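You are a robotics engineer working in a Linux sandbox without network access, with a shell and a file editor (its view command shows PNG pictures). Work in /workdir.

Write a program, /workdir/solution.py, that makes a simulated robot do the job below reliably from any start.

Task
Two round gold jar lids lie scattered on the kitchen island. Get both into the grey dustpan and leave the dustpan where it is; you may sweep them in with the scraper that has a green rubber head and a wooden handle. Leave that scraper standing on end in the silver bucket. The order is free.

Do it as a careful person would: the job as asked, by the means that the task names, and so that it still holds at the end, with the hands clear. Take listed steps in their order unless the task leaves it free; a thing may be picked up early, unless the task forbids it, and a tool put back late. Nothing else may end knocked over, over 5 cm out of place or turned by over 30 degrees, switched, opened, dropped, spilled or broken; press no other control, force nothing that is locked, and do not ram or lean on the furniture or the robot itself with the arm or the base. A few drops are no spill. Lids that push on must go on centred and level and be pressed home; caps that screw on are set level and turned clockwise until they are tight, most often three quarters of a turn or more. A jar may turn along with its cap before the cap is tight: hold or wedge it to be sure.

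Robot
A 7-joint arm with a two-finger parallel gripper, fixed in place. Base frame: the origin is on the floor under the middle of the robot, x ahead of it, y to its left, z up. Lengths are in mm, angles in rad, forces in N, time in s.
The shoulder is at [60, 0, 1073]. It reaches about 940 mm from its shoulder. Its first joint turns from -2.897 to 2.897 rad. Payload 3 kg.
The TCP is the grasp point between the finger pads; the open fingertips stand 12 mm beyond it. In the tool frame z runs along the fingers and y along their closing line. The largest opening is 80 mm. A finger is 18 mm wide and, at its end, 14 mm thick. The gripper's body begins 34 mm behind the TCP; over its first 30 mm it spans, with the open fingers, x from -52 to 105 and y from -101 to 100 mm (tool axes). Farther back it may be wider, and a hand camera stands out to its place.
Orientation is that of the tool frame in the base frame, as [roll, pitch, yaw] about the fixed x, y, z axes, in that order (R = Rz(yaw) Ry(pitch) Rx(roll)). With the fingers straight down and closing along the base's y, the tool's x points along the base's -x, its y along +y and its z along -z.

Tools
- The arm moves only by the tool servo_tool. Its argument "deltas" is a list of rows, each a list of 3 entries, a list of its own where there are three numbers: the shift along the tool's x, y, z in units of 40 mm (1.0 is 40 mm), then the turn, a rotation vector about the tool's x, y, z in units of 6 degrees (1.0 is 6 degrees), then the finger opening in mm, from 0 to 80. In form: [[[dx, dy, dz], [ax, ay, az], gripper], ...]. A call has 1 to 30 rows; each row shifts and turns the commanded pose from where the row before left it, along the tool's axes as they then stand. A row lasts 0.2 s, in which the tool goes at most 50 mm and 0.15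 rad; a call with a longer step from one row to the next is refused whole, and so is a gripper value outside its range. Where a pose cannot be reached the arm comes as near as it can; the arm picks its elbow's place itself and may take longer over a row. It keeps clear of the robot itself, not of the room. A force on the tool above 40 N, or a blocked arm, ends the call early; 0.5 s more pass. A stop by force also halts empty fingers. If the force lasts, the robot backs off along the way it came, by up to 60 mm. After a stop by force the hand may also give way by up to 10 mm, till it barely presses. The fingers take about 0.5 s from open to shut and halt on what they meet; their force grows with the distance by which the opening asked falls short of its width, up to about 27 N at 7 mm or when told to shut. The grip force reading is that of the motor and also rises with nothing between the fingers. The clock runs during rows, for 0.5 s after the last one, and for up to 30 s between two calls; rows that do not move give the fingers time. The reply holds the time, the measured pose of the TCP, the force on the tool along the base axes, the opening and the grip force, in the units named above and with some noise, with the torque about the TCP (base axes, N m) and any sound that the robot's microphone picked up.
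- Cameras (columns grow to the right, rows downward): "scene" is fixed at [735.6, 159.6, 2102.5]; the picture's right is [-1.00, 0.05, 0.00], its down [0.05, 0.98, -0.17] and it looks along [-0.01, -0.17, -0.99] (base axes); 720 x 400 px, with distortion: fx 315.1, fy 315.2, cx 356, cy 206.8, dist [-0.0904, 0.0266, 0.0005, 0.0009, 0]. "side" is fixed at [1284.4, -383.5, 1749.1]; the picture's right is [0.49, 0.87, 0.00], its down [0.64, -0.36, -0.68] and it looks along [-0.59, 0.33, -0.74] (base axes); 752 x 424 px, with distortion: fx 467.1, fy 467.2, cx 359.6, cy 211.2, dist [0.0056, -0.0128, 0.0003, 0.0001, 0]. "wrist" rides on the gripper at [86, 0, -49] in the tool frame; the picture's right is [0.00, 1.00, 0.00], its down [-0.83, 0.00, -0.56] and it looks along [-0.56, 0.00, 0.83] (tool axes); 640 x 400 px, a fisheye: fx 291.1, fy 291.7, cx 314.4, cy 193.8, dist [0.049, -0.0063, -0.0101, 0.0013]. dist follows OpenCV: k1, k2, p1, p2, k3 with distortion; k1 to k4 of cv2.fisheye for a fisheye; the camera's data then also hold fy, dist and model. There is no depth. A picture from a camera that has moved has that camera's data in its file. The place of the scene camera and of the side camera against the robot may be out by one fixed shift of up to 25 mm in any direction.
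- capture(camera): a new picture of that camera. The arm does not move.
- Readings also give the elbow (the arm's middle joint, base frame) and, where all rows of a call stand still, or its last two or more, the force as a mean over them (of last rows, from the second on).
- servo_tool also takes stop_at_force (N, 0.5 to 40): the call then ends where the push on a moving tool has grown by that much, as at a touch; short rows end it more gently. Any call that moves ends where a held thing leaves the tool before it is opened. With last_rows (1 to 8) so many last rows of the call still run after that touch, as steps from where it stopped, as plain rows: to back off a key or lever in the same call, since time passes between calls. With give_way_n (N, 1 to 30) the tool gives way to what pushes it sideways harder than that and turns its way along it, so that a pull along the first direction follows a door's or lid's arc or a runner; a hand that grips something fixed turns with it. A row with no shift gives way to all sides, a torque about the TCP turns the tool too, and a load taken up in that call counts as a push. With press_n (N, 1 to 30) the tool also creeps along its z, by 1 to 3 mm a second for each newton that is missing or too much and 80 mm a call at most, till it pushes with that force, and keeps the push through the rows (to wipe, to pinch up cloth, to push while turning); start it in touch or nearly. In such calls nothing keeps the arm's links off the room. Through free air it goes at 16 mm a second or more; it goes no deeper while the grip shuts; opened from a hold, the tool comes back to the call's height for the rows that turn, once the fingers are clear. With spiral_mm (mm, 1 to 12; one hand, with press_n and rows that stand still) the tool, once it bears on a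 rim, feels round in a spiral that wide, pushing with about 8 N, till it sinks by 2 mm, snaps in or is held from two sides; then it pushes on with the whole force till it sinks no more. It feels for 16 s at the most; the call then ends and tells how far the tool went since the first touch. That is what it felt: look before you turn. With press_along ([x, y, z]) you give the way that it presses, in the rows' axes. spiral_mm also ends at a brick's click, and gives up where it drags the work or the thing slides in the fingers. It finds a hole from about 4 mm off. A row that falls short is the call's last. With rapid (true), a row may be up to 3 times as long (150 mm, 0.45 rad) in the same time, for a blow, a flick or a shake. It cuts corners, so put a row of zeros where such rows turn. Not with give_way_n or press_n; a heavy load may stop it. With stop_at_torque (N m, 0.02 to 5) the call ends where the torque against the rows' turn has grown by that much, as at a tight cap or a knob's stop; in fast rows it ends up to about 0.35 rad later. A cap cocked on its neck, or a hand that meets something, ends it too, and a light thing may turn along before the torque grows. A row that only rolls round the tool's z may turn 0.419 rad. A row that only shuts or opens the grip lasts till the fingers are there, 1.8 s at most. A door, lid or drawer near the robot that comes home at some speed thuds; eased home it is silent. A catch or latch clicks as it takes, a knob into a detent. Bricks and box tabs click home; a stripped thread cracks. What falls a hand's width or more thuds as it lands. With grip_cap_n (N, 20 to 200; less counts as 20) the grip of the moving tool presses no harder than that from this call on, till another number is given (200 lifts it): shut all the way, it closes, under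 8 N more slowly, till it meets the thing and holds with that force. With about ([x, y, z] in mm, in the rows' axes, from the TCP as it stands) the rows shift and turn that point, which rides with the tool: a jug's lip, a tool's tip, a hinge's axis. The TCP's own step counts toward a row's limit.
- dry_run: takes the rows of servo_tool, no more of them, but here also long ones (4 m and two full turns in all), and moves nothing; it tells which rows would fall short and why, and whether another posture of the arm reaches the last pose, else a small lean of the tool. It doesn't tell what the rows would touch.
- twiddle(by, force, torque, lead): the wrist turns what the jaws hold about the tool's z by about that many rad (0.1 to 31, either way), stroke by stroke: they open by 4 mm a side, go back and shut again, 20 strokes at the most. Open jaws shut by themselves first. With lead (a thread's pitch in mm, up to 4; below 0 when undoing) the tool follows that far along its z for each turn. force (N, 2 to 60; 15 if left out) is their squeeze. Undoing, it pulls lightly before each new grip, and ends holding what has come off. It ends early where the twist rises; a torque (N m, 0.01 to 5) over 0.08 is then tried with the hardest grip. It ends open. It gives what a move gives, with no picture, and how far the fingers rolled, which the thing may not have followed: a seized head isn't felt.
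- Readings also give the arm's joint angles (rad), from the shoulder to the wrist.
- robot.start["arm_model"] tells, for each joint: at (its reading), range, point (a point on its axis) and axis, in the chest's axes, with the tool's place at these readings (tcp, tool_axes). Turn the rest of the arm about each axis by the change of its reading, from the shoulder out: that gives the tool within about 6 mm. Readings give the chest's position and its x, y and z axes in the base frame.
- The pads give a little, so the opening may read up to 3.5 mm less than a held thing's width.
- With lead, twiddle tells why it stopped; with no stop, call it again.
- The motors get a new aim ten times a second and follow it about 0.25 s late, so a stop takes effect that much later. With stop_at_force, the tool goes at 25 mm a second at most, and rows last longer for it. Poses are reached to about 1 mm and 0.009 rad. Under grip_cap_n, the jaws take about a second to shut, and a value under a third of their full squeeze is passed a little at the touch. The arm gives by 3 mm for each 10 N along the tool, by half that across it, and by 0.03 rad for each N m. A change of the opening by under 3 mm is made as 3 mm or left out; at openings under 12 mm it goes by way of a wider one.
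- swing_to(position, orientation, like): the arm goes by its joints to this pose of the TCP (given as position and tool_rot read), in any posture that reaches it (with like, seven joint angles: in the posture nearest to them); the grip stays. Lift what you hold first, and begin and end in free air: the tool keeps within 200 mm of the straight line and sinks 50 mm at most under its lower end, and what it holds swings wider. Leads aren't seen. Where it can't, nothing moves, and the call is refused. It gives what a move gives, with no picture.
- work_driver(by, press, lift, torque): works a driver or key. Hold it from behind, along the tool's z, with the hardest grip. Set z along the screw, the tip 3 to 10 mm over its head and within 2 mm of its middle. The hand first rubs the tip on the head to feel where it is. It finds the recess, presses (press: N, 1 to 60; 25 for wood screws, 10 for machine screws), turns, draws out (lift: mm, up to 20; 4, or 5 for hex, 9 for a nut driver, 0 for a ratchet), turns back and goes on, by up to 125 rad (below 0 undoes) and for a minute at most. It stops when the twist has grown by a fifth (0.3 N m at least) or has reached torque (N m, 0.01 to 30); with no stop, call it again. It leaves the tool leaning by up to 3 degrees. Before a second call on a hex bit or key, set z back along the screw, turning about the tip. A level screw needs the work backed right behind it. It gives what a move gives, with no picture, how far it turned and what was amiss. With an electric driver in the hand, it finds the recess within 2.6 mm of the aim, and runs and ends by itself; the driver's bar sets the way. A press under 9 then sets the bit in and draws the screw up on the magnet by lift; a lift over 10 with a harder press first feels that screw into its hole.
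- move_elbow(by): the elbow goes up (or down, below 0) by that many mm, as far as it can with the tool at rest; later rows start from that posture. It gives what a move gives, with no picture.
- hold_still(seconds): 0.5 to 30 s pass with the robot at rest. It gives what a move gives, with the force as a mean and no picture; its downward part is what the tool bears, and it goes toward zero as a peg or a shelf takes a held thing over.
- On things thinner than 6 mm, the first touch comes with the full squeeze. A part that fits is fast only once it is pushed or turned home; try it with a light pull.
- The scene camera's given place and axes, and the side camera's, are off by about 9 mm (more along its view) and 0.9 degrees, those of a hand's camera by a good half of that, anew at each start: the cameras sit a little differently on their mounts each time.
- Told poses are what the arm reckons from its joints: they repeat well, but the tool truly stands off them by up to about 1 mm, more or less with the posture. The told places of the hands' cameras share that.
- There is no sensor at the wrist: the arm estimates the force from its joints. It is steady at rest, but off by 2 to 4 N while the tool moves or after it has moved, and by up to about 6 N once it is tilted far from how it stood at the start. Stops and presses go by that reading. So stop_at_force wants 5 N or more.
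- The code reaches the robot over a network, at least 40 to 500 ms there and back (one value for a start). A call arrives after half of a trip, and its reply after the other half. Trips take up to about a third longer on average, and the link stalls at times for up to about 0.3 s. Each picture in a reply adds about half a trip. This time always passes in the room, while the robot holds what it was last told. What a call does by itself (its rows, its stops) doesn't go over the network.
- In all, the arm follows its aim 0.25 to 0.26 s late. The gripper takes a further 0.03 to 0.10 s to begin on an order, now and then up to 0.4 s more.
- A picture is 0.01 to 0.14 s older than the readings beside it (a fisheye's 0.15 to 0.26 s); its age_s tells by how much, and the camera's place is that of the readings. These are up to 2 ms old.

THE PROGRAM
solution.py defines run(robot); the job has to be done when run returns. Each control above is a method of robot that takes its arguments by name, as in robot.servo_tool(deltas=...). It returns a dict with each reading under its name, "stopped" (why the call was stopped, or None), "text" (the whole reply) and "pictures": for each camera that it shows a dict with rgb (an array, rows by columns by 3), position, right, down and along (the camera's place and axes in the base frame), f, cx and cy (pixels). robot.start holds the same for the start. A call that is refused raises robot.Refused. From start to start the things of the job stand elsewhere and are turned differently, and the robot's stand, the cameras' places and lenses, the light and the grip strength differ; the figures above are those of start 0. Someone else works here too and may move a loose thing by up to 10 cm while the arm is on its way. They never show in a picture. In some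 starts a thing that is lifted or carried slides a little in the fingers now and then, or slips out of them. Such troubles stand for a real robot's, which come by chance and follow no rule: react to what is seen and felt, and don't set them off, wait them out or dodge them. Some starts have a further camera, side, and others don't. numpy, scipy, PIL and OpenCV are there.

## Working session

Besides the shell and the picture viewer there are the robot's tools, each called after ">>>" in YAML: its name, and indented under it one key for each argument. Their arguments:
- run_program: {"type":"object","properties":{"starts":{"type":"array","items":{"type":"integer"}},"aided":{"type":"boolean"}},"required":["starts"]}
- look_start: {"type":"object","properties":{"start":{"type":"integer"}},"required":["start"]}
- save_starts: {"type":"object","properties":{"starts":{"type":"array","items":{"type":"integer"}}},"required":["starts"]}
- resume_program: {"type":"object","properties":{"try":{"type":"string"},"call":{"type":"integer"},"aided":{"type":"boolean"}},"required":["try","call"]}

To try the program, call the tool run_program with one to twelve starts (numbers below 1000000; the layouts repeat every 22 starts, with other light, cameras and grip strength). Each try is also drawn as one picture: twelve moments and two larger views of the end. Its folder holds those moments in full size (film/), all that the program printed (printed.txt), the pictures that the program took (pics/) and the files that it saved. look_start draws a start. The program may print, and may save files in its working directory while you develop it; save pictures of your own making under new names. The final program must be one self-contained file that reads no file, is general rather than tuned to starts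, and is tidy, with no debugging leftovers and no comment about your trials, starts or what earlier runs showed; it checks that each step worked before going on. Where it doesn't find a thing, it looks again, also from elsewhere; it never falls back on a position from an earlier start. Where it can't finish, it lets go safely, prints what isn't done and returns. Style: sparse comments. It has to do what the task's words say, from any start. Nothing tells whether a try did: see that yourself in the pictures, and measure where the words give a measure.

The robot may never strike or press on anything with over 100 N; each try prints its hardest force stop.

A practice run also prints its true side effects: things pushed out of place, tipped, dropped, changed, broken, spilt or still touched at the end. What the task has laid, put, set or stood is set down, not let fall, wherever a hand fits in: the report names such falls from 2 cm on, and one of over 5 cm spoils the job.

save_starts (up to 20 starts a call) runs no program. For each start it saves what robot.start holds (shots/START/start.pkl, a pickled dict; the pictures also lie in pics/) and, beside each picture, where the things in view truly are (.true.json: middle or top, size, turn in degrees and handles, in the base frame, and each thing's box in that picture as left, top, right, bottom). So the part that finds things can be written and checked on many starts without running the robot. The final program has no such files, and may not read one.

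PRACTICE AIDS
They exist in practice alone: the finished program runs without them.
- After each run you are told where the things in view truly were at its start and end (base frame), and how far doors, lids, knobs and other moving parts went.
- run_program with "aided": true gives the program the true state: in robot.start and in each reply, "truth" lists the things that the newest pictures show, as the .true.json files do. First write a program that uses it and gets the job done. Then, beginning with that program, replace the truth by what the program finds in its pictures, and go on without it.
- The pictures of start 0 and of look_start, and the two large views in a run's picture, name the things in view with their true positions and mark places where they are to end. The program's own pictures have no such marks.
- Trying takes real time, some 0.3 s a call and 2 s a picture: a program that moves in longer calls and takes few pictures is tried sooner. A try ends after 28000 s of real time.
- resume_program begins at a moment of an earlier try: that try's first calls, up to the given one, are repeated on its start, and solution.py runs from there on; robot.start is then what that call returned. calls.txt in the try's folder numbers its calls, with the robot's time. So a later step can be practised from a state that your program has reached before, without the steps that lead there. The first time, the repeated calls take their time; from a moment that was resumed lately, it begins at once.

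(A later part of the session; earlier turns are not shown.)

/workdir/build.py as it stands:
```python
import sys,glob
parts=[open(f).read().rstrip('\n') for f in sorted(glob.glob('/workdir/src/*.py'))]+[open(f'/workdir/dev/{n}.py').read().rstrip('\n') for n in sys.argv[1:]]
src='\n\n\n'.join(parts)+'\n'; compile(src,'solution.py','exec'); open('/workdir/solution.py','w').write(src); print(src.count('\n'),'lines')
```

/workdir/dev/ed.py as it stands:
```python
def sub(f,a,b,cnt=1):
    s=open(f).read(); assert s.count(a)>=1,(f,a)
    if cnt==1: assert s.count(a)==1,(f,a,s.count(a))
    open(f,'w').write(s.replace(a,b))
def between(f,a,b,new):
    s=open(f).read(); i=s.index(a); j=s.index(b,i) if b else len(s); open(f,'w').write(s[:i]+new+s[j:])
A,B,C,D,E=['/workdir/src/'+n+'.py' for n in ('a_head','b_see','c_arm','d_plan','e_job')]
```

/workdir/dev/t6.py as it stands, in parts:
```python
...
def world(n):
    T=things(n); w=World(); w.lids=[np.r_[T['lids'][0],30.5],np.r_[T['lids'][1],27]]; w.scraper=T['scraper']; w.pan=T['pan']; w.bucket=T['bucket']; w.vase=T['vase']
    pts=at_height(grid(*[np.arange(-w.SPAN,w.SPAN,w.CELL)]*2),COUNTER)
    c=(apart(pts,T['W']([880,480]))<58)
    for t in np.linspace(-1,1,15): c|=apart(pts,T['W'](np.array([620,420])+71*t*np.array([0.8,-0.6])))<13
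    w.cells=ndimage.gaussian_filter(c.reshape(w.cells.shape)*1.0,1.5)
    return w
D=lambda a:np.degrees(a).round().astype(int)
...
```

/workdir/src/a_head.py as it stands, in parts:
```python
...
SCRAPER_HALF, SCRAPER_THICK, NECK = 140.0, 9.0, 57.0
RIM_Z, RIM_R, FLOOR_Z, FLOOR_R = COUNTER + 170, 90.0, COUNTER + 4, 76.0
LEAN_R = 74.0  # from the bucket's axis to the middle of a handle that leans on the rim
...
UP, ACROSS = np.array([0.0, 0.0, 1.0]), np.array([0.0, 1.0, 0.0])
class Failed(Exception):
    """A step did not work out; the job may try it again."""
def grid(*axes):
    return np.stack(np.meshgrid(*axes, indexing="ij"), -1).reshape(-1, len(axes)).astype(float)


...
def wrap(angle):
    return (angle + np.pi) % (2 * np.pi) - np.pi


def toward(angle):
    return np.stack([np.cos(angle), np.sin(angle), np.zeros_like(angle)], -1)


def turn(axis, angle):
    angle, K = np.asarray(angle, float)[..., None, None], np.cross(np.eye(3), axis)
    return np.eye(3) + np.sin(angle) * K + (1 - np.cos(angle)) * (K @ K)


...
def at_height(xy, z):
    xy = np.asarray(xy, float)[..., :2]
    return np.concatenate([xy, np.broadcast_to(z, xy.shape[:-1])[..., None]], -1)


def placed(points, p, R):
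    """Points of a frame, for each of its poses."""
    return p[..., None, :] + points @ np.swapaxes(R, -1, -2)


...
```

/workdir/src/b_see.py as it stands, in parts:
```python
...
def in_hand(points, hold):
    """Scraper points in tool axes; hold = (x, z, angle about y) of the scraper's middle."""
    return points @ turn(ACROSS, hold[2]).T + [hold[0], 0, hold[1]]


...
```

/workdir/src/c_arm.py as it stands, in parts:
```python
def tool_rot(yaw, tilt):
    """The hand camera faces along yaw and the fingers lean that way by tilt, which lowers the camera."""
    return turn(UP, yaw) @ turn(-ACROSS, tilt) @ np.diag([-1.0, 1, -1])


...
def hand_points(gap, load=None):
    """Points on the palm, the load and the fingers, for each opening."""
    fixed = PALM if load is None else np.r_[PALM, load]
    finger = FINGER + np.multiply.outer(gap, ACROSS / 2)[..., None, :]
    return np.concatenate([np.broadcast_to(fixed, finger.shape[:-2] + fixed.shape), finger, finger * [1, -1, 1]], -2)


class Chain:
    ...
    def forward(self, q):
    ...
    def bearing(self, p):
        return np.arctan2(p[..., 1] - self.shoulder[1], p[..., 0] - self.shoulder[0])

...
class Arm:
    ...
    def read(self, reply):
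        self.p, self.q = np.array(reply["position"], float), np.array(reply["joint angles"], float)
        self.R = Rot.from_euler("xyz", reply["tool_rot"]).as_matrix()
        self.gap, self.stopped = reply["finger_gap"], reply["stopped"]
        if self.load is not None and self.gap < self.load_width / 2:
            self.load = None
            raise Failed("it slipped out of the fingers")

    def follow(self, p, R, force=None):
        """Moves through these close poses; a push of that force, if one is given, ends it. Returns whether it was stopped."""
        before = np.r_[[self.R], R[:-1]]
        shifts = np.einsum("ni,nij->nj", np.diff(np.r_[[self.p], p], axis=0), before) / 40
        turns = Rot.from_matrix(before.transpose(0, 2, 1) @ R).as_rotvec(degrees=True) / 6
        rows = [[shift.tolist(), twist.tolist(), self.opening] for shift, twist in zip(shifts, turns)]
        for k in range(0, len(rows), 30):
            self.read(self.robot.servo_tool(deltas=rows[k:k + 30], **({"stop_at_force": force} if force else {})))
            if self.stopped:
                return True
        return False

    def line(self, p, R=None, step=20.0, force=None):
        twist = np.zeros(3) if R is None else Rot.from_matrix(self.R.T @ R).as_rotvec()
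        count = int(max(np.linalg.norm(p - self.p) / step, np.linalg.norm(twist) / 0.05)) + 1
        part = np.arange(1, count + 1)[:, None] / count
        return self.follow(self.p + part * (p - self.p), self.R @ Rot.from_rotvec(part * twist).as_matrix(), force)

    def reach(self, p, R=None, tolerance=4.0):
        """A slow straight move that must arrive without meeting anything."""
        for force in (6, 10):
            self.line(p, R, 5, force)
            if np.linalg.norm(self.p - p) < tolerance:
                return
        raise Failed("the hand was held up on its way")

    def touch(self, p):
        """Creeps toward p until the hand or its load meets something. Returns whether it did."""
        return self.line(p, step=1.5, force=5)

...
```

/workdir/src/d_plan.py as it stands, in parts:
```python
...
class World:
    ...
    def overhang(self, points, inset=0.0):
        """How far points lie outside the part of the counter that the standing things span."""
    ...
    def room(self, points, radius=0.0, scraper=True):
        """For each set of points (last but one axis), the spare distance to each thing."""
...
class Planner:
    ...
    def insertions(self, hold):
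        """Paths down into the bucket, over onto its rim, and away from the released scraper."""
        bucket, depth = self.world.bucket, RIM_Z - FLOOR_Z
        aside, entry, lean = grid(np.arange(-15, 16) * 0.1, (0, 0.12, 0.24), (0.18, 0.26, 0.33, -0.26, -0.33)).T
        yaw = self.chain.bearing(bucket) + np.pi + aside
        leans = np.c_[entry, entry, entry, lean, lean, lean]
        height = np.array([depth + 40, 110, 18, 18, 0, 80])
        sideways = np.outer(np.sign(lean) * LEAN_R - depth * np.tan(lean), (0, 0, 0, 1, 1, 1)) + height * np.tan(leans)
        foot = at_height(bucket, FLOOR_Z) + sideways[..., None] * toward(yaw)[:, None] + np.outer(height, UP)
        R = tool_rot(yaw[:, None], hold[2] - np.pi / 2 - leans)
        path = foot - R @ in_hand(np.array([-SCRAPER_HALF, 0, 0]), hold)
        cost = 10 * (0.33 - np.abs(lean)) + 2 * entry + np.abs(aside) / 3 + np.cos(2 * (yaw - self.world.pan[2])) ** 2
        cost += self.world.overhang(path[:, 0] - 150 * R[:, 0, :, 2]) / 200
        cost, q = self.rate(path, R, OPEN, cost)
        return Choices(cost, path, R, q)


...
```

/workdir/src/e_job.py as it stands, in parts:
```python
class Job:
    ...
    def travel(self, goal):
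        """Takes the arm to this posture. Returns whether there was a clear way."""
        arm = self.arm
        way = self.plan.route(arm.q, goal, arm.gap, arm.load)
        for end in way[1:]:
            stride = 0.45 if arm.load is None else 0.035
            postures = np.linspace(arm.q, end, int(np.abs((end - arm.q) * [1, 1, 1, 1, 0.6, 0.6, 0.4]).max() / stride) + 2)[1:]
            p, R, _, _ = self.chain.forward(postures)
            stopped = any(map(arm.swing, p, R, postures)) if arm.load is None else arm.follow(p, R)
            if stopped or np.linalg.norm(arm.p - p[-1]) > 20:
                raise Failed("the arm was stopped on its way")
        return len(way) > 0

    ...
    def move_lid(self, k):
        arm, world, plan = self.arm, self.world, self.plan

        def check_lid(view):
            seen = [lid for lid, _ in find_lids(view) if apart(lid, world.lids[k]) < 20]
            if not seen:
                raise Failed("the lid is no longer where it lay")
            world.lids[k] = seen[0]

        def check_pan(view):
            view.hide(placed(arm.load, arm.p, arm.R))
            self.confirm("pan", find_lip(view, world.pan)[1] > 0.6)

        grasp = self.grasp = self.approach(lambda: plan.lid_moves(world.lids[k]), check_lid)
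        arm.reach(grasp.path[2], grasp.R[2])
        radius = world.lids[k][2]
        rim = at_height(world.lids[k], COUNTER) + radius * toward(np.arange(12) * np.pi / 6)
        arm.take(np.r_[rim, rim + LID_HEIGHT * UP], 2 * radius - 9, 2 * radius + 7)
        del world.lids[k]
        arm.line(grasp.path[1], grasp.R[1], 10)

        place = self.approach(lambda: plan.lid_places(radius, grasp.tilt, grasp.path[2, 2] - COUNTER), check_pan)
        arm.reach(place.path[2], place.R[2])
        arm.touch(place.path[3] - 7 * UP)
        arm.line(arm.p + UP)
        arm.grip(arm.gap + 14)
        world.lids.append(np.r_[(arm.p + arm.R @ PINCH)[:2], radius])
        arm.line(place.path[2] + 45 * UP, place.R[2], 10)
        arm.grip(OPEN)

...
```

```bash
cd /workdir/dev; cat t6.py; cat ld.py; grep -n "def line" -A16 src_bak1/c_arm.py; grep -n "def travel" -A16 src_bak1/e_job.py | head -40
```

```text
from ld import *
def world(n):
    T=things(n); w=World(); w.lids=[np.r_[T['lids'][0],30.5],np.r_[T['lids'][1],27]]; w.scraper=T['scraper']; w.pan=T['pan']; w.bucket=T['bucket']; w.vase=T['vase']
    pts=at_height(grid(*[np.arange(-w.SPAN,w.SPAN,w.CELL)]*2),COUNTER)
    c=(apart(pts,T['W']([880,480]))<58)
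    for t in np.linspace(-1,1,15): c|=apart(pts,T['W'](np.array([620,420])+71*t*np.array([0.8,-0.6])))<13
    w.cells=ndimage.gaussian_filter(c.reshape(w.cells.shape)*1.0,1.5)
    return w
D=lambda a:np.degrees(a).round().astype(int)
def best(c,P=None,q=None,gap=80,load=None):
    for k,m in enumerate(c.ranked()):
        if P is None: return m
        m.way=P.route(q,m.q[0],gap,load); m.k=k
        if len(m.way): return m
        if k>6: break
    raise Failed('none')
def simulate(w,P,lids=True):
    out=''; ok=False
    try:
        for k in range(2):
            if not lids: w.lids=[]; break
            g=best(P.lid_moves(w.lids[0])); lid=w.lids.pop(0); pl=best(P.lid_places(lid[2],g.tilt,g.path[-1,2]-COUNTER))
            c=pl.path[-1]+pl.R[0]@PINCH; w.lids.append(np.r_[c[:2],lid[2]]); out+='L c%.1f t%d %s| '%(g.cost,D(g.tilt),to_local(c,w.pan)[:2].round())
        for it in range(5):
            G=P.head_grasps(w.scraper[None]); c=[G.cost.min(),np.inf,np.inf]
            if c[0]>5: spots=P.rest_spots(w.scraper); A=P.relays(w.scraper,spots); c[1]=A.cost.min()
            if min(c)>9: N=P.drags(); c[2]=N.cost.min()
            out+=' %s '%np.round(c,1)
            if np.argmin(c)==0: break
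            if np.argmin(c)==1:
                r=best(A); pose=w.scraper; w.scraper=None; load=(from_local(SCRAPER_POINTS,pose)-r.path[2])@r.R[2]
                pl=best(P.rests(spots,r),P,r.q[0],20,load); R=pl.R[0]; c_=pl.path[-1]+R@PINCH; yaw=np.arctan2(-R[0,1],R[1,1])-r.flip
                w.scraper=np.r_[(c_-r.along*toward(yaw))[:2],yaw]; out+='RELAY s%d f%d t%d to c%.1f k%d d%d turn%d |'%(r.along,D(r.flip),D(r.tilt),pl.cost,pl.k,apart(w.scraper,pose),D(wrap(yaw-pose[2])))
            else:
                N=best(N); sh=N.path[3]-N.path[1]; hand=placed(hand_points(0),N.path,N.R).reshape(-1,3)
                out+='DRAG s%d %s hand%s arm%s '%(N.along,(sh@turn(UP,w.scraper[2])).round()[:2],w.room(hand,scraper=False)[-3:-1].round(),P.arm_room(N.q).min(0)[[-5,-4,-2,-1]].round()); w.scraper=w.scraper+sh
        g=best(G); out+='H s%d t%d '%(g.along,D(g.tilt))
        hold=held_as(w.scraper,g.path[-1],g.R[0]); w.scraper=None
        I=best(P.insertions(hold),P,g.q[0],46,in_hand(SCRAPER_POINTS,hold)); up=I.R[4]@in_hand(np.array([1.,0,0]),hold*[0,0,1])
        out+='I c%.1f k%d n%d lean%d'%(I.cost,I.k,len(I.way),D(np.arccos(up[2]))); ok=True
        q=np.concatenate([np.linspace(a,b,30) for a,b in zip(I.way,I.way[1:])]); p,R,_,_=P.chain.forward(q); L=placed(in_hand(SCRAPER_POINTS,hold),p,R); mid=L.mean(1)
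        out+=' load%s hand%s over%d len%.1f'%(w.room(L).min(0)[1:].round(),w.room(placed(hand_points(46),p,R)).min(0)[1:].round(),w.overhang(mid,100).max()-100,np.abs(np.diff(I.way,axis=0)).max(1).sum()); Ld=L-0.15*apart(L,p[:,None])[...,None]*UP; out+=' droop%s start%s'%(w.room(Ld).min(0)[1:].round(),w.room(L[0])[1:].round())
    except Failed as e: out+=' FAILED '+str(e)
    return ok,out
if __name__=='__main__':
  for n in map(int,sys.argv[1:]):
    w=world(n); P=Planner(Chain(start(n)),w); t0=time.time()
    print(n,simulate(w,P,False)[1],'%.0fs'%(time.time()-t0),flush=True)
import glob,pickle,sys,json
sys.path.insert(0,'/workdir/dev')
for f in sorted(glob.glob('/workdir/src/*.py')): exec(compile(open(f).read(),f,'exec'))
np.set_printoptions(suppress=True,precision=2,linewidth=200)
from tr import things,start,truth
A0=np.array([[0,1,0],[-0.8274,0,-0.5616],[-0.5616,0,0.8274]]); C0=np.array([85.8,0,-48.6])
def toolof(pic):
    A=View(pic).axes; R=A.T@A0; u,_,vt=np.linalg.svd(R); R=u@vt
    return np.array(pic['position'])-R@C0,R
def wrists(n):
    return [r['pictures']['wrist'] for t,c,r in pickle.load(open(f'/workdir/runs/005_start{n}/log.pkl','rb')) if c=='wrist']
def wview(p,shift,gap=80):
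    tcp,R=toolof(p); v=View(p,R@shift)
    for side in (1,-1):
        c=np.r_[grid((-13,12),(gap/2-2,gap/2+17),(13,)),grid((-15,15),(gap/2+2,gap/2+32),(-20,)),grid((-15,15),(gap/2+2,gap/2+32),(-36,))]*[1,side,1]
        v.hide(tcp+c@R.T)
    v.hide(tcp+grid((-40,36),np.linspace(-100,100,9),(-32,))@R.T)
    return v
def calib(n):
    return np.median([camera_shift(p,*toolof(p))[0] for p in wrists(n)[:3]],0)
wrap=lambda a:(a+np.pi)%(2*np.pi)-np.pi
97:    def line(self, p, R=None, step=20.0, force=None):
98-        """A straight move, which ends at a push of that force if one is given. Returns whether it was stopped."""
99-        R = self.R if R is None else R
100-        start, shift, twist = self.R, p - self.p, Rot.from_matrix(self.R.T @ R).as_rotvec()
101-        count = int(max(np.linalg.norm(shift) / step, np.linalg.norm(twist) / 0.05)) + 1
102-        rows = [[(shift @ start @ Rot.from_rotvec(twist * k / count).as_matrix() / count / 40).tolist(),
103-                 (np.degrees(twist) / count / 6).tolist(), self.opening] for k in range(count)]
104-        for k in range(0, count, 30):
105-            self.read(self.robot.servo_tool(deltas=rows[k:k + 30], **({"stop_at_force": force} if force else {})))
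106-            if self.stopped:
107-                return True
108-        return False
109-
110-    def reach(self, p, R=None, tolerance=4.0):
111-        """A slow straight move that must arrive without meeting anything."""
112-        for force in (6, 10):
113-            self.line(p, R, 5, force)
16:    def travel(self, goal):
17-        way = self.plan.route(self.arm.q, goal, self.arm.gap, self.arm.load)
18-        for start, end in zip(way, way[1:]):
19-            hops = int(np.abs((end - start) * [1, 1, 1, 1, 0.6, 0.6, 0.3]).max() / 0.45) + 1
20-            postures = np.linspace(start, end, hops + 1)[1:]
21-            for p, R, q in zip(*self.chain.forward(postures)[:2], postures):
22-                self.arm.swing(p, R, q)
23-
24-    def lookouts(self):
25-        for aside, distance, z, tilt in self.LOOKOUTS:
26-            yaw = np.array([self.bearing + aside])
27-            p = at_height(self.chain.shoulder + distance * toward(yaw), z)
28-            cost, q = self.plan.rate(p[:, None], tool_rot(yaw, tilt), OPEN)
29-            if cost[0] < 4:
30-                try:
31-                    self.travel(q[0, 0])
32-                except Failed:
```

```bash
cd /workdir/dev; cp -r ../src src_bak2; cat > /tmp/e1.py <<'EOF'
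import sys; sys.path.insert(0,'/workdir/dev')
from ed import *
between(C,"    def follow(self","    def reach(self",'''    def line(self, p, R=None, step=20.0, force=None):
        """A straight move, which ends at a push of that force if one is given. Returns whether it was stopped."""
        twist = np.zeros(3) if R is None else Rot.from_matrix(self.R.T @ R).as_rotvec()
        count = int(max(np.linalg.norm(p - self.p) / step, np.linalg.norm(twist) / 0.05)) + 1
        shifts = (p - self.p) @ self.R @ Rot.from_rotvec(np.outer(np.arange(count) / count, twist)).as_matrix()
        rows = [[(shift / count / 40).tolist(), (np.degrees(twist) / count / 6).tolist(), self.opening] for shift in shifts]
        for k in range(0, count, 30):
            self.read(self.robot.servo_tool(deltas=rows[k:k + 30], **({"stop_at_force": force} if force else {})))
            if self.stopped:
                return True
        return False

''')
sub(C,"self.line(p, step=1.5, force=5)","self.line(p, step=1.0, force=5)")
between(E,"        for end in way[1:]:","        return len(way) > 0",'''        for end in way[1:]:
            stride = 0.45 if arm.load is None else 0.25
            postures = np.linspace(arm.q, end, int(np.abs((end - arm.q) * [1, 1, 1, 1, 0.6, 0.6, 0.5]).max() / stride) + 2)[1:]
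            p, R, _, _ = self.chain.forward(postures)
            if any(map(arm.swing, p, R, postures)) or np.linalg.norm(arm.p - p[-1]) > 20:
                raise Failed("the arm was stopped on its way")
''')
sub(E,'''        arm.reach(place.path[2], place.R[2])
        arm.touch(''','''        arm.reach(place.path[2], place.R[2])
        arm.reach(place.path[3] + 9 * UP)
        arm.touch(''')
between(D,"        aside, entry, lean = grid(","        leans = np.c_",'''        yaw, entry, lean = grid(self.world.pan[2] + np.arange(64) * np.pi / 32, (0, 0.12, 0.24), (0.18, 0.23, 0.28, -0.23, -0.28)).T
        aside = np.abs(wrap(yaw + np.pi - self.chain.bearing(bucket)))
        yaw, entry, lean, aside = np.array([yaw, entry, lean, aside])[:, aside < 1.6]
''')
sub(D,"cost = 10 * (0.33 - np.abs(lean)) + 2 * entry + np.abs(aside) / 3 + np.cos(2 * (yaw - self.world.pan[2])) ** 2",
      "cost = 10 * (0.28 - np.abs(lean)) + 2 * entry + aside / 3 + 8 * np.cos(2 * (yaw - self.world.pan[2])) ** 2")
sub('/workdir/dev/t6.py',"ok=True\n","ok=True; out+=' dir%d'%(D(np.arctan2(up[1],up[0])-w.pan[2])%360)\n")
EOF
python /tmp/e1.py; (python t6.py 0 1 2 3 4 5 6 7 8 9 10 > o1.txt &  python t6.py 11 12 13 14 15 16 17 18 19 20 21 > o2.txt; wait); cat o1.txt o2.txt | cut -c1-260
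```

```text
0  [ inf  inf 13.9] DRAG s75 [ 13. -99.] hand[  2. 104.] arm[69. 99.  4. 37.]  [1.4 inf inf] H s100 t20 I c0.4 k0 n4 lean16 dir225 load[ 27.  55. 111.] hand[  9. 153. 101.] over-69 len2.8 droop[19. 55. 99.] start[ 92.  55. 147.] 5s
1  [1.1 inf inf] H s100 t20 I c2.5 k0 n5 lean16 dir236 load[23. 96. 97.] hand[84. 27. 83.] over-40 len2.7 droop[26. 96. 92.] start[ 60. 168. 137.] 1s
2  [ inf 17.8 10.1] DRAG s75 [134.  67.] hand[22. 42.] arm[ 91.  30. 139.  57.]  [0.5 inf inf] H s100 t11 I c2.4 k0 n5 lean16 dir236 load[20. 99. 65.] hand[175.  48.  60.] over-40 len2.4 droop[23. 99. 61.] start[ 20. 203.  79.] 5s
3  [ inf 10.9  8.8] DRAG s75 [ 13. -99.] hand[16. 81.] arm[ 54.  20. 124.  60.]  [1.4 inf inf] H s100 t20 I c2.5 k0 n4 lean16 dir236 load[ 32.  36. 137.] hand[  9. 138. 117.] over-38 len3.6 droop[ 26.  55. 125.] start[ 92.  55. 147.] 5s
4  [ inf 14.7 17.1] RELAY s5 f180 t-23 to c5.7 k0 d161 turn140 | [1.1 inf inf] H s100 t11 I c2.4 k0 n4 lean16 dir236 load[32. 82. 84.] hand[76. 37. 93.] over-40 len2.0 droop[26. 82. 78.] start[ 38. 178.  84.] 6s
5  [ 9.5 13.   6.5] DRAG s75 [39. 46.] hand[63. 49.] arm[125.  32. 143.  67.]  [0.6 inf inf] H s100 t11 I c2.8 k0 n4 lean16 dir236 load[12. 88. 71.] hand[151.  32.  72.] over-4 len3.2 droop[15. 88. 66.] start[ 12. 191.  87.] 7s
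6  [ inf  inf 20.9] DRAG s115 [102.  73.] hand[30. 37.] arm[94. 27. 68. 48.]  [3.7 inf inf] H s100 t11 I c4.9 k1 n4 lean16 dir157 load[  0.  93. 131.] hand[ 62.   1. 114.] over-76 len2.8 droop[  3.  97. 128.] start[  0. 156. 131.] 7s
7  [ inf  inf 19.2] DRAG s95 [132.  70.] hand[22. 30.] arm[88. 22. 93. 48.]  [0.4 inf inf] H s100 t20 I c1.9 k0 n5 lean16 dir231 load[ 27. 108.  90.] hand[111.  28.  90.] over0 len2.5 droop[ 21. 109.  83.] start[ 27. 198. 185.] 5s
8  [ inf  inf 38.1] DRAG s-10 [  4. -30.] hand[29. 66.] arm[ 71. 102.  26.  57.]  [inf inf 23.] DRAG s-10 [-16. -42.] hand[35. 81.] arm[ 80. 101.  41.  65.]  [inf 8.2 inf] RELAY s35 f0 t0 to c3.0 k0 d22 turn-119 | [0.4 inf inf] H s100 t11 I c0.4 k0 n4 lean16 d
9  [1.7 inf inf] H s100 t11 I c2.8 k0 n4 lean16 dir236 load[32. 73. 69.] hand[186.  24.  79.] over-4 len3.3 droop[22. 73. 62.] start[ 75. 160.  69.] 1s
10  [1.5 inf inf] H s100 t20 I c2.5 k0 n6 lean16 dir236 load[32. 91. 79.] hand[89. 18. 74.] over-40 len2.8 droop[26. 91. 73.] start[ 46. 162. 142.] 1s
11  [0.6 inf inf] H s100 t20 I c1.8 k0 n5 lean16 dir231 load[ 30. 106. 104.] hand[56. 38. 86.] over-8 len2.7 droop[ 22. 106. 100.] start[ 57. 185. 154.] 1s
12  [3.3 inf inf] H s112 t11 I c2.8 k0 n4 lean16 dir236 load[32. 77. 78.] hand[161.  23.  53.] over-4 len3.4 droop[21. 77. 73.] start[ 65. 161.  84.] 1s
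13  [ 1. inf inf] H s100 t20 I c2.5 k0 n4 lean16 dir236 load[32. 83. 75.] hand[131.  40.  47.] over-40 len3.0 droop[26. 83. 72.] start[ 55. 185.  97.] 1s
14  [ inf  inf 13.9] DRAG s75 [ 13. -99.] hand[  2. 104.] arm[69. 99.  4. 37.]  [1.4 inf inf] H s100 t20 I c0.4 k0 n4 lean16 dir225 load[ 27.  55. 111.] hand[  9. 153. 101.] over-69 len2.8 droop[19. 55. 99.] start[ 92.  55. 147.] 5s
15  [ inf  inf 13.9] DRAG s75 [ 13. -99.] hand[  2. 104.] arm[69. 99.  4. 37.]  [1.4 inf inf] H s100 t20 I c0.4 k0 n4 lean16 dir225 load[ 27.  55. 111.] hand[  9. 153. 101.] over-69 len2.8 droop[19. 55. 99.] start[ 92.  55. 147.] 5s
16  [ inf  inf 12.2] DRAG s75 [122.  87.] hand[36. 29.] arm[101.  21. 128.  57.]  [ 1. inf inf] H s100 t11 I c2.4 k0 n5 lean16 dir236 load[10. 85. 49.] hand[123.  31.  56.] over-40 len2.5 droop[13. 85. 44.] start[ 10. 177.  74.] 5s
17  [ inf  inf 13.9] DRAG s75 [ 13. -99.] hand[  2. 104.] arm[69. 99.  4. 37.]  [1.4 inf inf] H s100 t20 I c0.4 k0 n4 lean16 dir225 load[ 27.  55. 111.] hand[  9. 153. 101.] over-69 len2.8 droop[19. 55. 99.] start[ 92.  55. 147.] 5s
18  [ inf  inf 11.7] DRAG s75 [124.  85.] hand[28. 36.] arm[ 95.  26. 134.  57.]  [0.7 inf inf] H s100 t11 I c2.4 k0 n5 lean16 dir236 load[ 5. 90. 55.] hand[124.  38.  60.] over-40 len2.5 droop[ 8. 90. 50.] start[  5. 189.  75.] 5s
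19  [4.6 inf inf] H s100 t20 I c2.5 k0 n5 lean16 dir236 load[32. 89. 85.] hand[115.  17.  74.] over-40 len2.7 droop[26. 89. 80.] start[ 63. 153. 117.] 1s
20  [ inf 11.2 14.7] RELAY s35 f180 t-23 to c3.0 k0 d149 turn-80 | [0.4 inf inf] H s100 t11 I c1.9 k0 n5 lean16 dir231 load[32. 54. 71.] hand[ 37. 143.  88.] over-6 len3.4 droop[22. 82. 39.] start[141. 136.  71.] 8s
21  [ inf 11.   8.8] DRAG s75 [ 13. -99.] hand[16. 81.] arm[ 54.  20. 124.  60.]  [1.4 inf inf] H s100 t20 I c2.5 k0 n4 lean16 dir236 load[ 32.  36. 137.] hand[  9. 138. 117.] over-38 len3.6 droop[ 26.  55. 125.] start[ 92.  55. 147.] 5s
```

```bash
cd /workdir/dev; cat > /tmp/e2.py <<'EOF'
import sys; sys.path.insert(0,'/workdir/dev')
from ed import *
between(D,"        yaw, entry, lean = grid(self.world.pan","        cost += self.world.overhang(path[:, 0]",'''        diagonals = self.world.pan[2] + np.arange(1, 8, 2) * np.pi / 4
        yaw, way, entry, lean = grid(facing + np.arange(-15, 16) * 0.1, diagonals, (0, 0.12, 0.24), (0.2, 0.28)).T
        leans = np.c_[entry, entry, entry, lean, lean, lean]
        height = np.array([depth + 40, 110, 18, 18, 0, 80])
        sideways = np.outer(LEAN_R - depth * np.tan(lean), (0, 0, 0, 1, 1, 1)) + height * np.tan(leans)
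        foot = at_height(bucket, FLOOR_Z) + sideways[..., None] * toward(way)[:, None] + np.outer(height, UP)
        R = turn(UP, way[:, None]) @ turn(ACROSS, leans) @ tool_rot(yaw - way, hold[2] - np.pi / 2)[:, None]
        path = foot - R @ in_hand(np.array([-SCRAPER_HALF, 0, 0]), hold)
        cost = 10 * (0.28 - lean) + 2 * entry + np.abs(yaw - facing) / 3 + 8 * np.sin(yaw - way) ** 2
''')
sub(D,"        bucket, depth = self.world.bucket, RIM_Z - FLOOR_Z\n","        bucket, depth = self.world.bucket, RIM_Z - FLOOR_Z\n        facing = self.chain.bearing(bucket) + np.pi\n")
sub('/workdir/dev/t6.py',"out+=' dir%d'%(D(np.arctan2(up[1],up[0])-w.pan[2])%360)","out+=' dir%d hand%d'%(D(np.arctan2(up[1],up[0])-w.pan[2])%360,D(np.arctan2(-I.R[4][1,2],-I.R[4][0,2])+np.pi-w.pan[2])%360); out+=' room%s'%w.room(placed(hand_points(80),I.path,I.R).reshape(-1,3)).round()[1:]")
EOF
python /tmp/e2.py; (python t6.py 0 1 2 3 4 5 6 7 8 9 10 > o1.txt &  python t6.py 11 12 13 14 15 16 17 18 19 20 21 > o2.txt; wait); cat o1.txt o2.txt | sed 's/ .* H s/ H s/' | cut -c1-260
```

```text
0 H s100 t20 I c0.4 k0 n4 lean16 dir225 hand45 room[ 48. 189. 246.] load[ 27.  55. 111.] hand[  9. 153. 101.] over-69 len2.8 droop[19. 55. 99.] start[ 92.  55. 147.] 5s
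1 H s100 t20 I c1.6 k0 n5 lean16 dir225 hand57 room[ 43. 223. 248.] load[23. 96. 97.] hand[84. 27. 83.] over-45 len2.7 droop[26. 96. 92.] start[ 60. 168. 137.] 1s
2 H s100 t11 I c1.6 k0 n5 lean16 dir225 hand58 room[ 34. 227. 238.] load[20. 99. 65.] hand[175.  48.  60.] over-45 len2.4 droop[23. 99. 61.] start[ 20. 203.  79.] 5s
3 H s100 t20 I c1.6 k0 n4 lean16 dir225 hand57 room[ 43. 223. 248.] load[ 32.  35. 137.] hand[  9. 138. 117.] over-43 len3.6 droop[ 26.  55. 125.] start[ 92.  55. 147.] 5s
4 H s100 t11 I c1.6 k0 n4 lean16 dir225 hand58 room[ 34. 227. 238.] load[32. 82. 84.] hand[78. 38. 93.] over-45 len2.0 droop[26. 82. 78.] start[ 38. 178.  84.] 6s
5 H s100 t11 I c1.8 k0 n5 lean16 dir225 hand61 room[ 34. 233. 240.] load[ 12. 102.  71.] hand[151.  39.  72.] over-45 len2.4 droop[ 15. 102.  66.] start[ 12. 191.  87.] 6s
6 H s100 t11 I c4.2 k2 n3 lean16 dir135 hand351 room[ 32.  12. 252.] load[  0.  78. 131.] hand[ 52.  -2. 114.] over-63 len2.7 droop[  3.  79. 128.] start[  0. 156. 131.] 7s
7 H s100 t20 I c1.5 k0 n5 lean16 dir225 hand55 room[ 43. 218. 333.] load[ 27. 107.  90.] hand[111.  28.  90.] over-39 len2.3 droop[ 21. 107.  83.] start[ 27. 198. 185.] 5s
8 H s100 t11 I c0.4 k0 n4 lean16 dir225 hand45 room[ 43. 191. 234.] load[32. 49. 78.] hand[ 82. 161.  78.] over-18 len3.3 droop[26. 77. 71.] start[141. 142.  80.] 11s
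9 H s100 t11 I c1.8 k0 n5 lean16 dir225 hand61 room[ 34. 233. 240.] load[32. 90. 69.] hand[186.  24.  79.] over-45 len2.5 droop[26. 90. 62.] start[ 75. 160.  69.] 1s
10 H s100 t20 I c1.6 k0 n6 lean16 dir225 hand57 room[ 43. 223. 248.] load[32. 92. 79.] hand[89. 18. 74.] over-45 len2.8 droop[26. 92. 73.] start[ 46. 162. 142.] 1s
11 H s100 t20 I c1.4 k0 n5 lean16 dir225 hand54 room[ 43. 218. 247.] load[ 30.  94. 104.] hand[56. 38. 86.] over-45 len2.7 droop[ 26.  94. 100.] start[ 57. 185. 154.] 1s
12 H s112 t11 I c2.1 k0 n4 lean16 dir225 hand60 room[ 46. 232. 248.] load[ 32. 124.  78.] hand[151.  23.  53.] over-45 len3.2 droop[ 26. 125.  73.] start[ 65. 161.  84.] 1s
13 H s100 t20 I c1.6 k0 n5 lean16 dir225 hand57 room[ 43. 223. 249.] load[ 32. 102.  69.] hand[131.  32.  66.] over-45 len2.3 droop[ 26. 106.  64.] start[ 55. 185.  97.] 1s
14 H s100 t20 I c0.4 k0 n4 lean16 dir225 hand45 room[ 48. 189. 246.] load[ 27.  55. 111.] hand[  9. 153. 101.] over-69 len2.8 droop[19. 55. 99.] start[ 92.  55. 147.] 5s
15 H s100 t20 I c0.4 k0 n4 lean16 dir225 hand45 room[ 48. 189. 246.] load[ 27.  55. 111.] hand[  9. 153. 101.] over-69 len2.8 droop[19. 55. 99.] start[ 92.  55. 147.] 5s
16 H s100 t11 I c1.6 k0 n5 lean16 dir225 hand58 room[ 34. 227. 238.] load[10. 85. 49.] hand[124.  31.  56.] over-45 len2.5 droop[13. 85. 44.] start[ 10. 177.  74.] 5s
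17 H s100 t20 I c0.4 k0 n4 lean16 dir225 hand45 room[ 48. 189. 246.] load[ 27.  55. 111.] hand[  9. 153. 101.] over-69 len2.8 droop[19. 55. 99.] start[ 92.  55. 147.] 4s
18 H s100 t11 I c1.6 k0 n5 lean16 dir225 hand58 room[ 34. 227. 238.] load[ 5. 90. 55.] hand[125.  38.  60.] over-45 len2.5 droop[ 8. 90. 50.] start[  5. 189.  75.] 4s
19 H s100 t20 I c1.6 k0 n5 lean16 dir225 hand57 room[ 43. 223. 248.] load[32. 90. 85.] hand[115.  17.  74.] over-45 len2.7 droop[26. 90. 80.] start[ 63. 153. 117.] 1s
20 H s100 t11 I c1.4 k0 n5 lean16 dir225 hand54 room[ 34. 222. 236.] load[32. 57. 71.] hand[ 34. 134.  88.] over-33 len3.7 droop[26. 85. 39.] start[141. 136.  71.] 7s
21 H s100 t20 I c1.6 k0 n4 lean16 dir225 hand57 room[ 43. 223. 248.] load[ 32.  35. 137.] hand[  9. 138. 117.] over-43 len3.6 droop[ 26.  55. 125.] start[ 92.  55. 147.] 5s
```

```bash
cd /workdir; python build.py shim
```

```text
1167 lines
```

>>> run_program:
  starts: [0,1,3,4,6,7,10,11,13,19]
  aided: true

```text
start 0: the program ran to its end; ended at 233 s after 115 calls; force stops 0; side effects: none; picture: runs/013_start0/film.png
truly, at the start (base frame, mm): salsa jar lid middle [740.0, 30.0, 922.0], turned 180.0 degrees; dustpan middle [850.0, 318.0, 947.0], turned -90.0 degrees; pesto jar lid middle [830.0, -20.0, 922.0], turned 180.0 degrees; bowl scraper middle [940.0, -101.0, 919.0], turned 180.0 degrees; ice bucket top [780.0, -210.0, 919.0], turned 180.0 degrees
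truly, at the end (base frame, mm): salsa jar lid middle [798.0, 262.0, 926.0], turned -158.0 degrees; dustpan middle [850.0, 318.0, 947.0], turned -90.0 degrees; pesto jar lid middle [887.0, 241.0, 927.0], turned -82.0 degrees; bowl scraper middle [729.0, -163.0, 1054.0], turned 134.0 degrees; ice bucket top [780.0, -210.0, 919.0], turned 180.0 degrees; ice bucket middle [780.0, -210.0, 1000.0], turned 180.0 degrees
truly, parts that move: bag clip jaw turns from 0 (shut) to 20 (open) degrees: -0 at the start, -0 to -0 on the way, -0 at the end
Both lids lie in the dustpan and the scraper stands in the bucket.

start 1: the program ran to its end; ended at 212 s after 107 calls; force stops 0; side effects: none; picture: runs/013_start1/film.png
truly, at the start (base frame, mm): salsa jar lid middle [670.0, 140.0, 922.0], turned -90.0 degrees; dustpan middle [382.0, 250.0, 947.0], turned 0.0 degrees; pesto jar lid middle [720.0, 230.0, 922.0], turned -90.0 degrees; bowl scraper middle [815.0, 333.0, 919.0], turned -177.0 degrees; napkin pack middle [390.0, 600.0, 997.0], turned -78.0 degrees; napkin holder middle [390.0, 600.0, 981.0], turned -78.0 degrees; bouquet middle [689.0, 592.0, 1227.0], turned -90.0 degrees; pen middle [620.0, 420.0, 919.0], turned -15.0 degrees; flower vase middle [670.0, 590.0, 1025.0], turned -90.0 degrees
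truly, at the end (base frame, mm): salsa jar lid middle [451.0, 264.0, 926.0], turned -127.0 degrees; dustpan middle [382.0, 250.0, 947.0], turned 0.0 degrees; pesto jar lid middle [412.0, 194.0, 926.0], turned 98.0 degrees; bowl scraper middle [862.0, 131.0, 1053.0], turned -132.0 degrees
truly, parts that move: bag clip jaw turns from 0 (shut) to 20 (open) degrees: -0 at the start, -0 to -0 on the way, -0 at the end
Both lids lie in the dustpan and the scraper stands in the bucket.

start 3: the program ran to its end; ended at 294 s after 139 calls; force stops 0; side effects: none; picture: runs/013_start3/film.png
truly, at the start (base frame, mm): salsa jar lid middle [670.0, 140.0, 922.0], turned -90.0 degrees; dustpan middle [382.0, 250.0, 947.0], turned 0.0 degrees; pesto jar lid middle [720.0, 230.0, 922.0], turned -90.0 degrees; bowl scraper middle [801.0, 340.0, 919.0], turned -90.0 degrees; ice bucket top [910.0, 180.0, 919.0], turned -90.0 degrees; near bar stool middle [500.0, -31.0, 541.0], turned 180.0 degrees
truly, at the end (base frame, mm): salsa jar lid middle [451.0, 220.0, 926.0], turned -67.0 degrees; dustpan middle [382.0, 250.0, 947.0], turned 0.0 degrees; pesto jar lid middle [452.0, 311.0, 926.0], turned 30.0 degrees; bowl scraper middle [859.0, 130.0, 1056.0], turned -139.0 degrees; ice bucket top [910.0, 179.0, 919.0], turned -91.0 degrees
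truly, parts that move: bag clip jaw turns from 0 (shut) to 20 (open) degrees: -0 at the start, -0 to -0 on the way, -0 at the end
Both lids lie in the dustpan and the scraper stands in the bucket.

start 4: the program ran to its end; ended at 423 s after 203 calls; force stops 0; side effects: none; picture: runs/013_start4/film.png
truly, at the start (base frame, mm): salsa jar lid middle [670.0, 140.0, 922.0], turned -90.0 degrees; dustpan middle [382.0, 250.0, 947.0], turned 0.0 degrees; pesto jar lid middle [720.0, 230.0, 922.0], turned -90.0 degrees; bowl scraper middle [809.0, 335.0, 919.0], turned -5.0 degrees; ice bucket top [910.0, 180.0, 919.0], turned -90.0 degrees; napkin pack middle [390.0, 600.0, 997.0], turned -78.0 degrees; napkin holder middle [390.0, 600.0, 981.0], turned -78.0 degrees; bouquet middle [689.0, 592.0, 1227.0], turned -90.0 degrees; pen middle [620.0, 420.0, 919.0], turned -15.0 degrees; flower vase middle [670.0, 590.0, 1025.0], turned -90.0 degrees
truly, at the end (base frame, mm): salsa jar lid middle [456.0, 223.0, 927.0], turned -77.0 degrees; dustpan middle [382.0, 253.0, 947.0], turned 2.0 degrees; pesto jar lid middle [424.0, 280.0, 926.0], turned -178.0 degrees; bowl scraper middle [870.0, 145.0, 1041.0], turned -122.0 degrees; ice bucket top [910.0, 179.0, 919.0], turned -90.0 degrees; ice bucket middle [910.0, 179.0, 1000.0], turned -90.0 degrees
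truly, parts that move: bag clip jaw turns from 0 (shut) to 20 (open) degrees: -0 at the start, -0 to -0 on the way, -0 at the end
Trying again: it slipped out of the fingers.
Trying again: the fingers did not get hold of it.
Trying again: something lies under a finger.
Both lids lie in the dustpan and the scraper stands in the bucket.

start 6: the program ran to its end; ended at 271 s after 136 calls; force stops 0; side effects: none; picture: runs/013_start6/film.png
truly, at the start (base frame, mm): salsa jar lid middle [375.0, 573.0, 922.0], turned -45.0 degrees; dustpan middle [93.0, 447.0, 947.0], turned 45.0 degrees; pesto jar lid middle [346.0, 672.0, 922.0], turned -45.0 degrees; bowl scraper middle [395.0, 897.0, 919.0], turned -148.0 degrees; ice bucket top [516.0, 771.0, 919.0], turned -45.0 degrees; napkin pack middle [-148.0, 700.0, 997.0], turned -33.0 degrees; napkin holder middle [-148.0, 700.0, 981.0], turned -33.0 degrees
truly, at the end (base frame, mm): salsa jar lid middle [165.0, 478.0, 927.0], turned -23.0 degrees; dustpan middle [93.0, 447.0, 947.0], turned 45.0 degrees; pesto jar lid middle [101.0, 542.0, 927.0], turned 75.0 degrees; bowl scraper middle [515.0, 703.0, 1053.0], turned -87.0 degrees; ice bucket top [516.0, 771.0, 919.0], turned -45.0 degrees; bouquet middle [69.0, 906.0, 1227.0], turned -45.0 degrees
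truly, parts that move: bag clip jaw turns from 0 (shut) to 20 (open) degrees: -0 at the start, -0 to -0 on the way, -0 at the end
Both lids lie in the dustpan and the scraper stands in the bucket.

start 7: the program ran to its end; ended at 287 s after 130 calls; force stops 0; side effects: none; picture: runs/013_start7/film.png
truly, at the start (base frame, mm): salsa jar lid middle [670.0, 90.0, 922.0], turned -90.0 degrees; dustpan middle [302.0, 320.0, 947.0], turned -1.0 degrees; pesto jar lid middle [720.0, 180.0, 922.0], turned -90.0 degrees; bowl scraper middle [914.0, 326.0, 919.0], turned -178.0 degrees; ice bucket top [910.0, 130.0, 919.0], turned -90.0 degrees; napkin pack middle [390.0, 550.0, 997.0], turned -78.0 degrees; napkin holder middle [390.0, 550.0, 981.0], turned -78.0 degrees
truly, at the end (base frame, mm): salsa jar lid middle [376.0, 351.0, 927.0], turned -97.0 degrees; dustpan middle [302.0, 320.0, 947.0], turned -1.0 degrees; pesto jar lid middle [377.0, 262.0, 927.0], turned -97.0 degrees; bowl scraper middle [867.0, 75.0, 1055.0], turned -136.0 degrees; ice bucket top [910.0, 130.0, 919.0], turned -90.0 degrees; bouquet middle [689.0, 542.0, 1227.0], turned -90.0 degrees; pen middle [620.0, 370.0, 919.0], turned -15.0 degrees; flower vase middle [670.0, 540.0, 1025.0], turned -90.0 degrees
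truly, parts that move: bag clip jaw turns from 0 (shut) to 20 (open) degrees: -0 at the start, -0 to -0 on the way, -0 at the end
Both lids lie in the dustpan and the scraper stands in the bucket.

start 10: the program ran to its end; ended at 288 s after 132 calls; force stops 0; side effects: none; picture: runs/013_start10/film.png
truly, at the start (base frame, mm): salsa jar lid middle [670.0, 140.0, 922.0], turned -90.0 degrees; dustpan middle [382.0, 250.0, 947.0], turned 0.0 degrees; pesto jar lid middle [720.0, 230.0, 922.0], turned -90.0 degrees; bowl scraper middle [819.0, 327.0, 919.0], turned 178.0 degrees; ice bucket top [910.0, 180.0, 919.0], turned -90.0 degrees; napkin pack middle [390.0, 600.0, 997.0], turned -78.0 degrees; napkin holder middle [390.0, 600.0, 981.0], turned -78.0 degrees; pen middle [620.0, 420.0, 919.0], turned -15.0 degrees; bouquet middle [689.0, 592.0, 1227.0], turned -90.0 degrees; flower vase middle [670.0, 590.0, 1025.0], turned -90.0 degrees
truly, at the end (base frame, mm): salsa jar lid middle [457.0, 227.0, 927.0], turned -67.0 degrees; dustpan middle [382.0, 250.0, 947.0], turned 0.0 degrees; pesto jar lid middle [458.0, 317.0, 927.0], turned 15.0 degrees; bowl scraper middle [867.0, 150.0, 1041.0], turned -115.0 degrees; ice bucket middle [910.0, 180.0, 1000.0], turned -90.0 degrees
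truly, parts that move: bag clip jaw turns from 0 (shut) to 20 (open) degrees: -0 at the start, -0 to -0 on the way, -0 at the end
Trying again: something lies under a finger.
Both lids lie in the dustpan and the scraper stands in the bucket.

start 11: the program ran to its end; ended at 182 s after 97 calls; force stops 0; side effects: none; picture: runs/013_start11/film.png
truly, at the start (base frame, mm): salsa jar lid middle [670.0, 90.0, 922.0], turned -90.0 degrees; dustpan middle [382.0, 200.0, 947.0], turned 0.0 degrees; pesto jar lid middle [720.0, 180.0, 922.0], turned -90.0 degrees; bowl scraper middle [833.0, 277.0, 919.0], turned -173.0 degrees; ice bucket top [910.0, 130.0, 919.0], turned -90.0 degrees
truly, at the end (base frame, mm): salsa jar lid middle [455.0, 224.0, 927.0], turned -112.0 degrees; dustpan middle [382.0, 200.0, 947.0], turned 0.0 degrees; pesto jar lid middle [438.0, 158.0, 926.0], turned -179.0 degrees; bowl scraper middle [874.0, 99.0, 1040.0], turned -123.0 degrees; ice bucket top [910.0, 130.0, 919.0], turned -90.0 degrees; ice bucket middle [910.0, 130.0, 1000.0], turned -90.0 degrees
truly, parts that move: bag clip jaw turns from 0 (shut) to 20 (open) degrees: -0 at the start, -0 to -0 on the way, -0 at the end
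Both lids lie in the dustpan and the scraper stands in the bucket.

start 13: the program ran to its end; ended at 184 s after 97 calls; force stops 0; side effects: none; picture: runs/013_start13/film.png
truly, at the start (base frame, mm): salsa jar lid middle [670.0, 140.0, 922.0], turned -90.0 degrees; dustpan middle [382.0, 250.0, 947.0], turned 0.0 degrees; pesto jar lid middle [720.0, 230.0, 922.0], turned -90.0 degrees; bowl scraper middle [760.0, 321.0, 919.0], turned -175.0 degrees; pen middle [620.0, 420.0, 919.0], turned -15.0 degrees; bouquet middle [689.0, 592.0, 1227.0], turned -90.0 degrees; napkin pack middle [390.0, 600.0, 997.0], turned -78.0 degrees; flower vase middle [670.0, 590.0, 1025.0], turned -90.0 degrees; napkin holder middle [390.0, 600.0, 981.0], turned -78.0 degrees
truly, at the end (base frame, mm): salsa jar lid middle [453.0, 263.0, 926.0], turned -101.0 degrees; dustpan middle [382.0, 250.0, 947.0], turned 0.0 degrees; pesto jar lid middle [457.0, 174.0, 927.0], turned -55.0 degrees; bowl scraper middle [860.0, 131.0, 1053.0], turned -129.0 degrees
truly, parts that move: bag clip jaw turns from 0 (shut) to 20 (open) degrees: -0 at the start, -0 to -0 on the way, -0 at the end
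Both lids lie in the dustpan and the scraper stands in the bucket.

start 19: the program ran to its end; ended at 209 s after 109 calls; force stops 0; side effects: none; picture: runs/013_start19/film.png
truly, at the start (base frame, mm): salsa jar lid middle [670.0, 140.0, 922.0], turned -90.0 degrees; dustpan middle [382.0, 250.0, 947.0], turned 0.0 degrees; pesto jar lid middle [720.0, 230.0, 922.0], turned -90.0 degrees; bowl scraper middle [791.0, 341.0, 919.0], turned -180.0 degrees; ice bucket top [910.0, 180.0, 919.0], turned -90.0 degrees; napkin pack middle [390.0, 600.0, 997.0], turned -78.0 degrees; napkin holder middle [390.0, 600.0, 981.0], turned -78.0 degrees
truly, at the end (base frame, mm): salsa jar lid middle [453.0, 264.0, 926.0], turned -112.0 degrees; dustpan middle [382.0, 250.0, 947.0], turned 0.0 degrees; pesto jar lid middle [412.0, 196.0, 926.0], turned 113.0 degrees; bowl scraper middle [860.0, 129.0, 1054.0], turned -132.0 degrees; ice bucket top [910.0, 178.0, 919.0], turned -92.0 degrees
truly, parts that move: bag clip jaw turns from 0 (shut) to 20 (open) degrees: -0 at the start, -0 to -0 on the way, -0 at the end
Both lids lie in the dustpan and the scraper stands in the bucket.
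```

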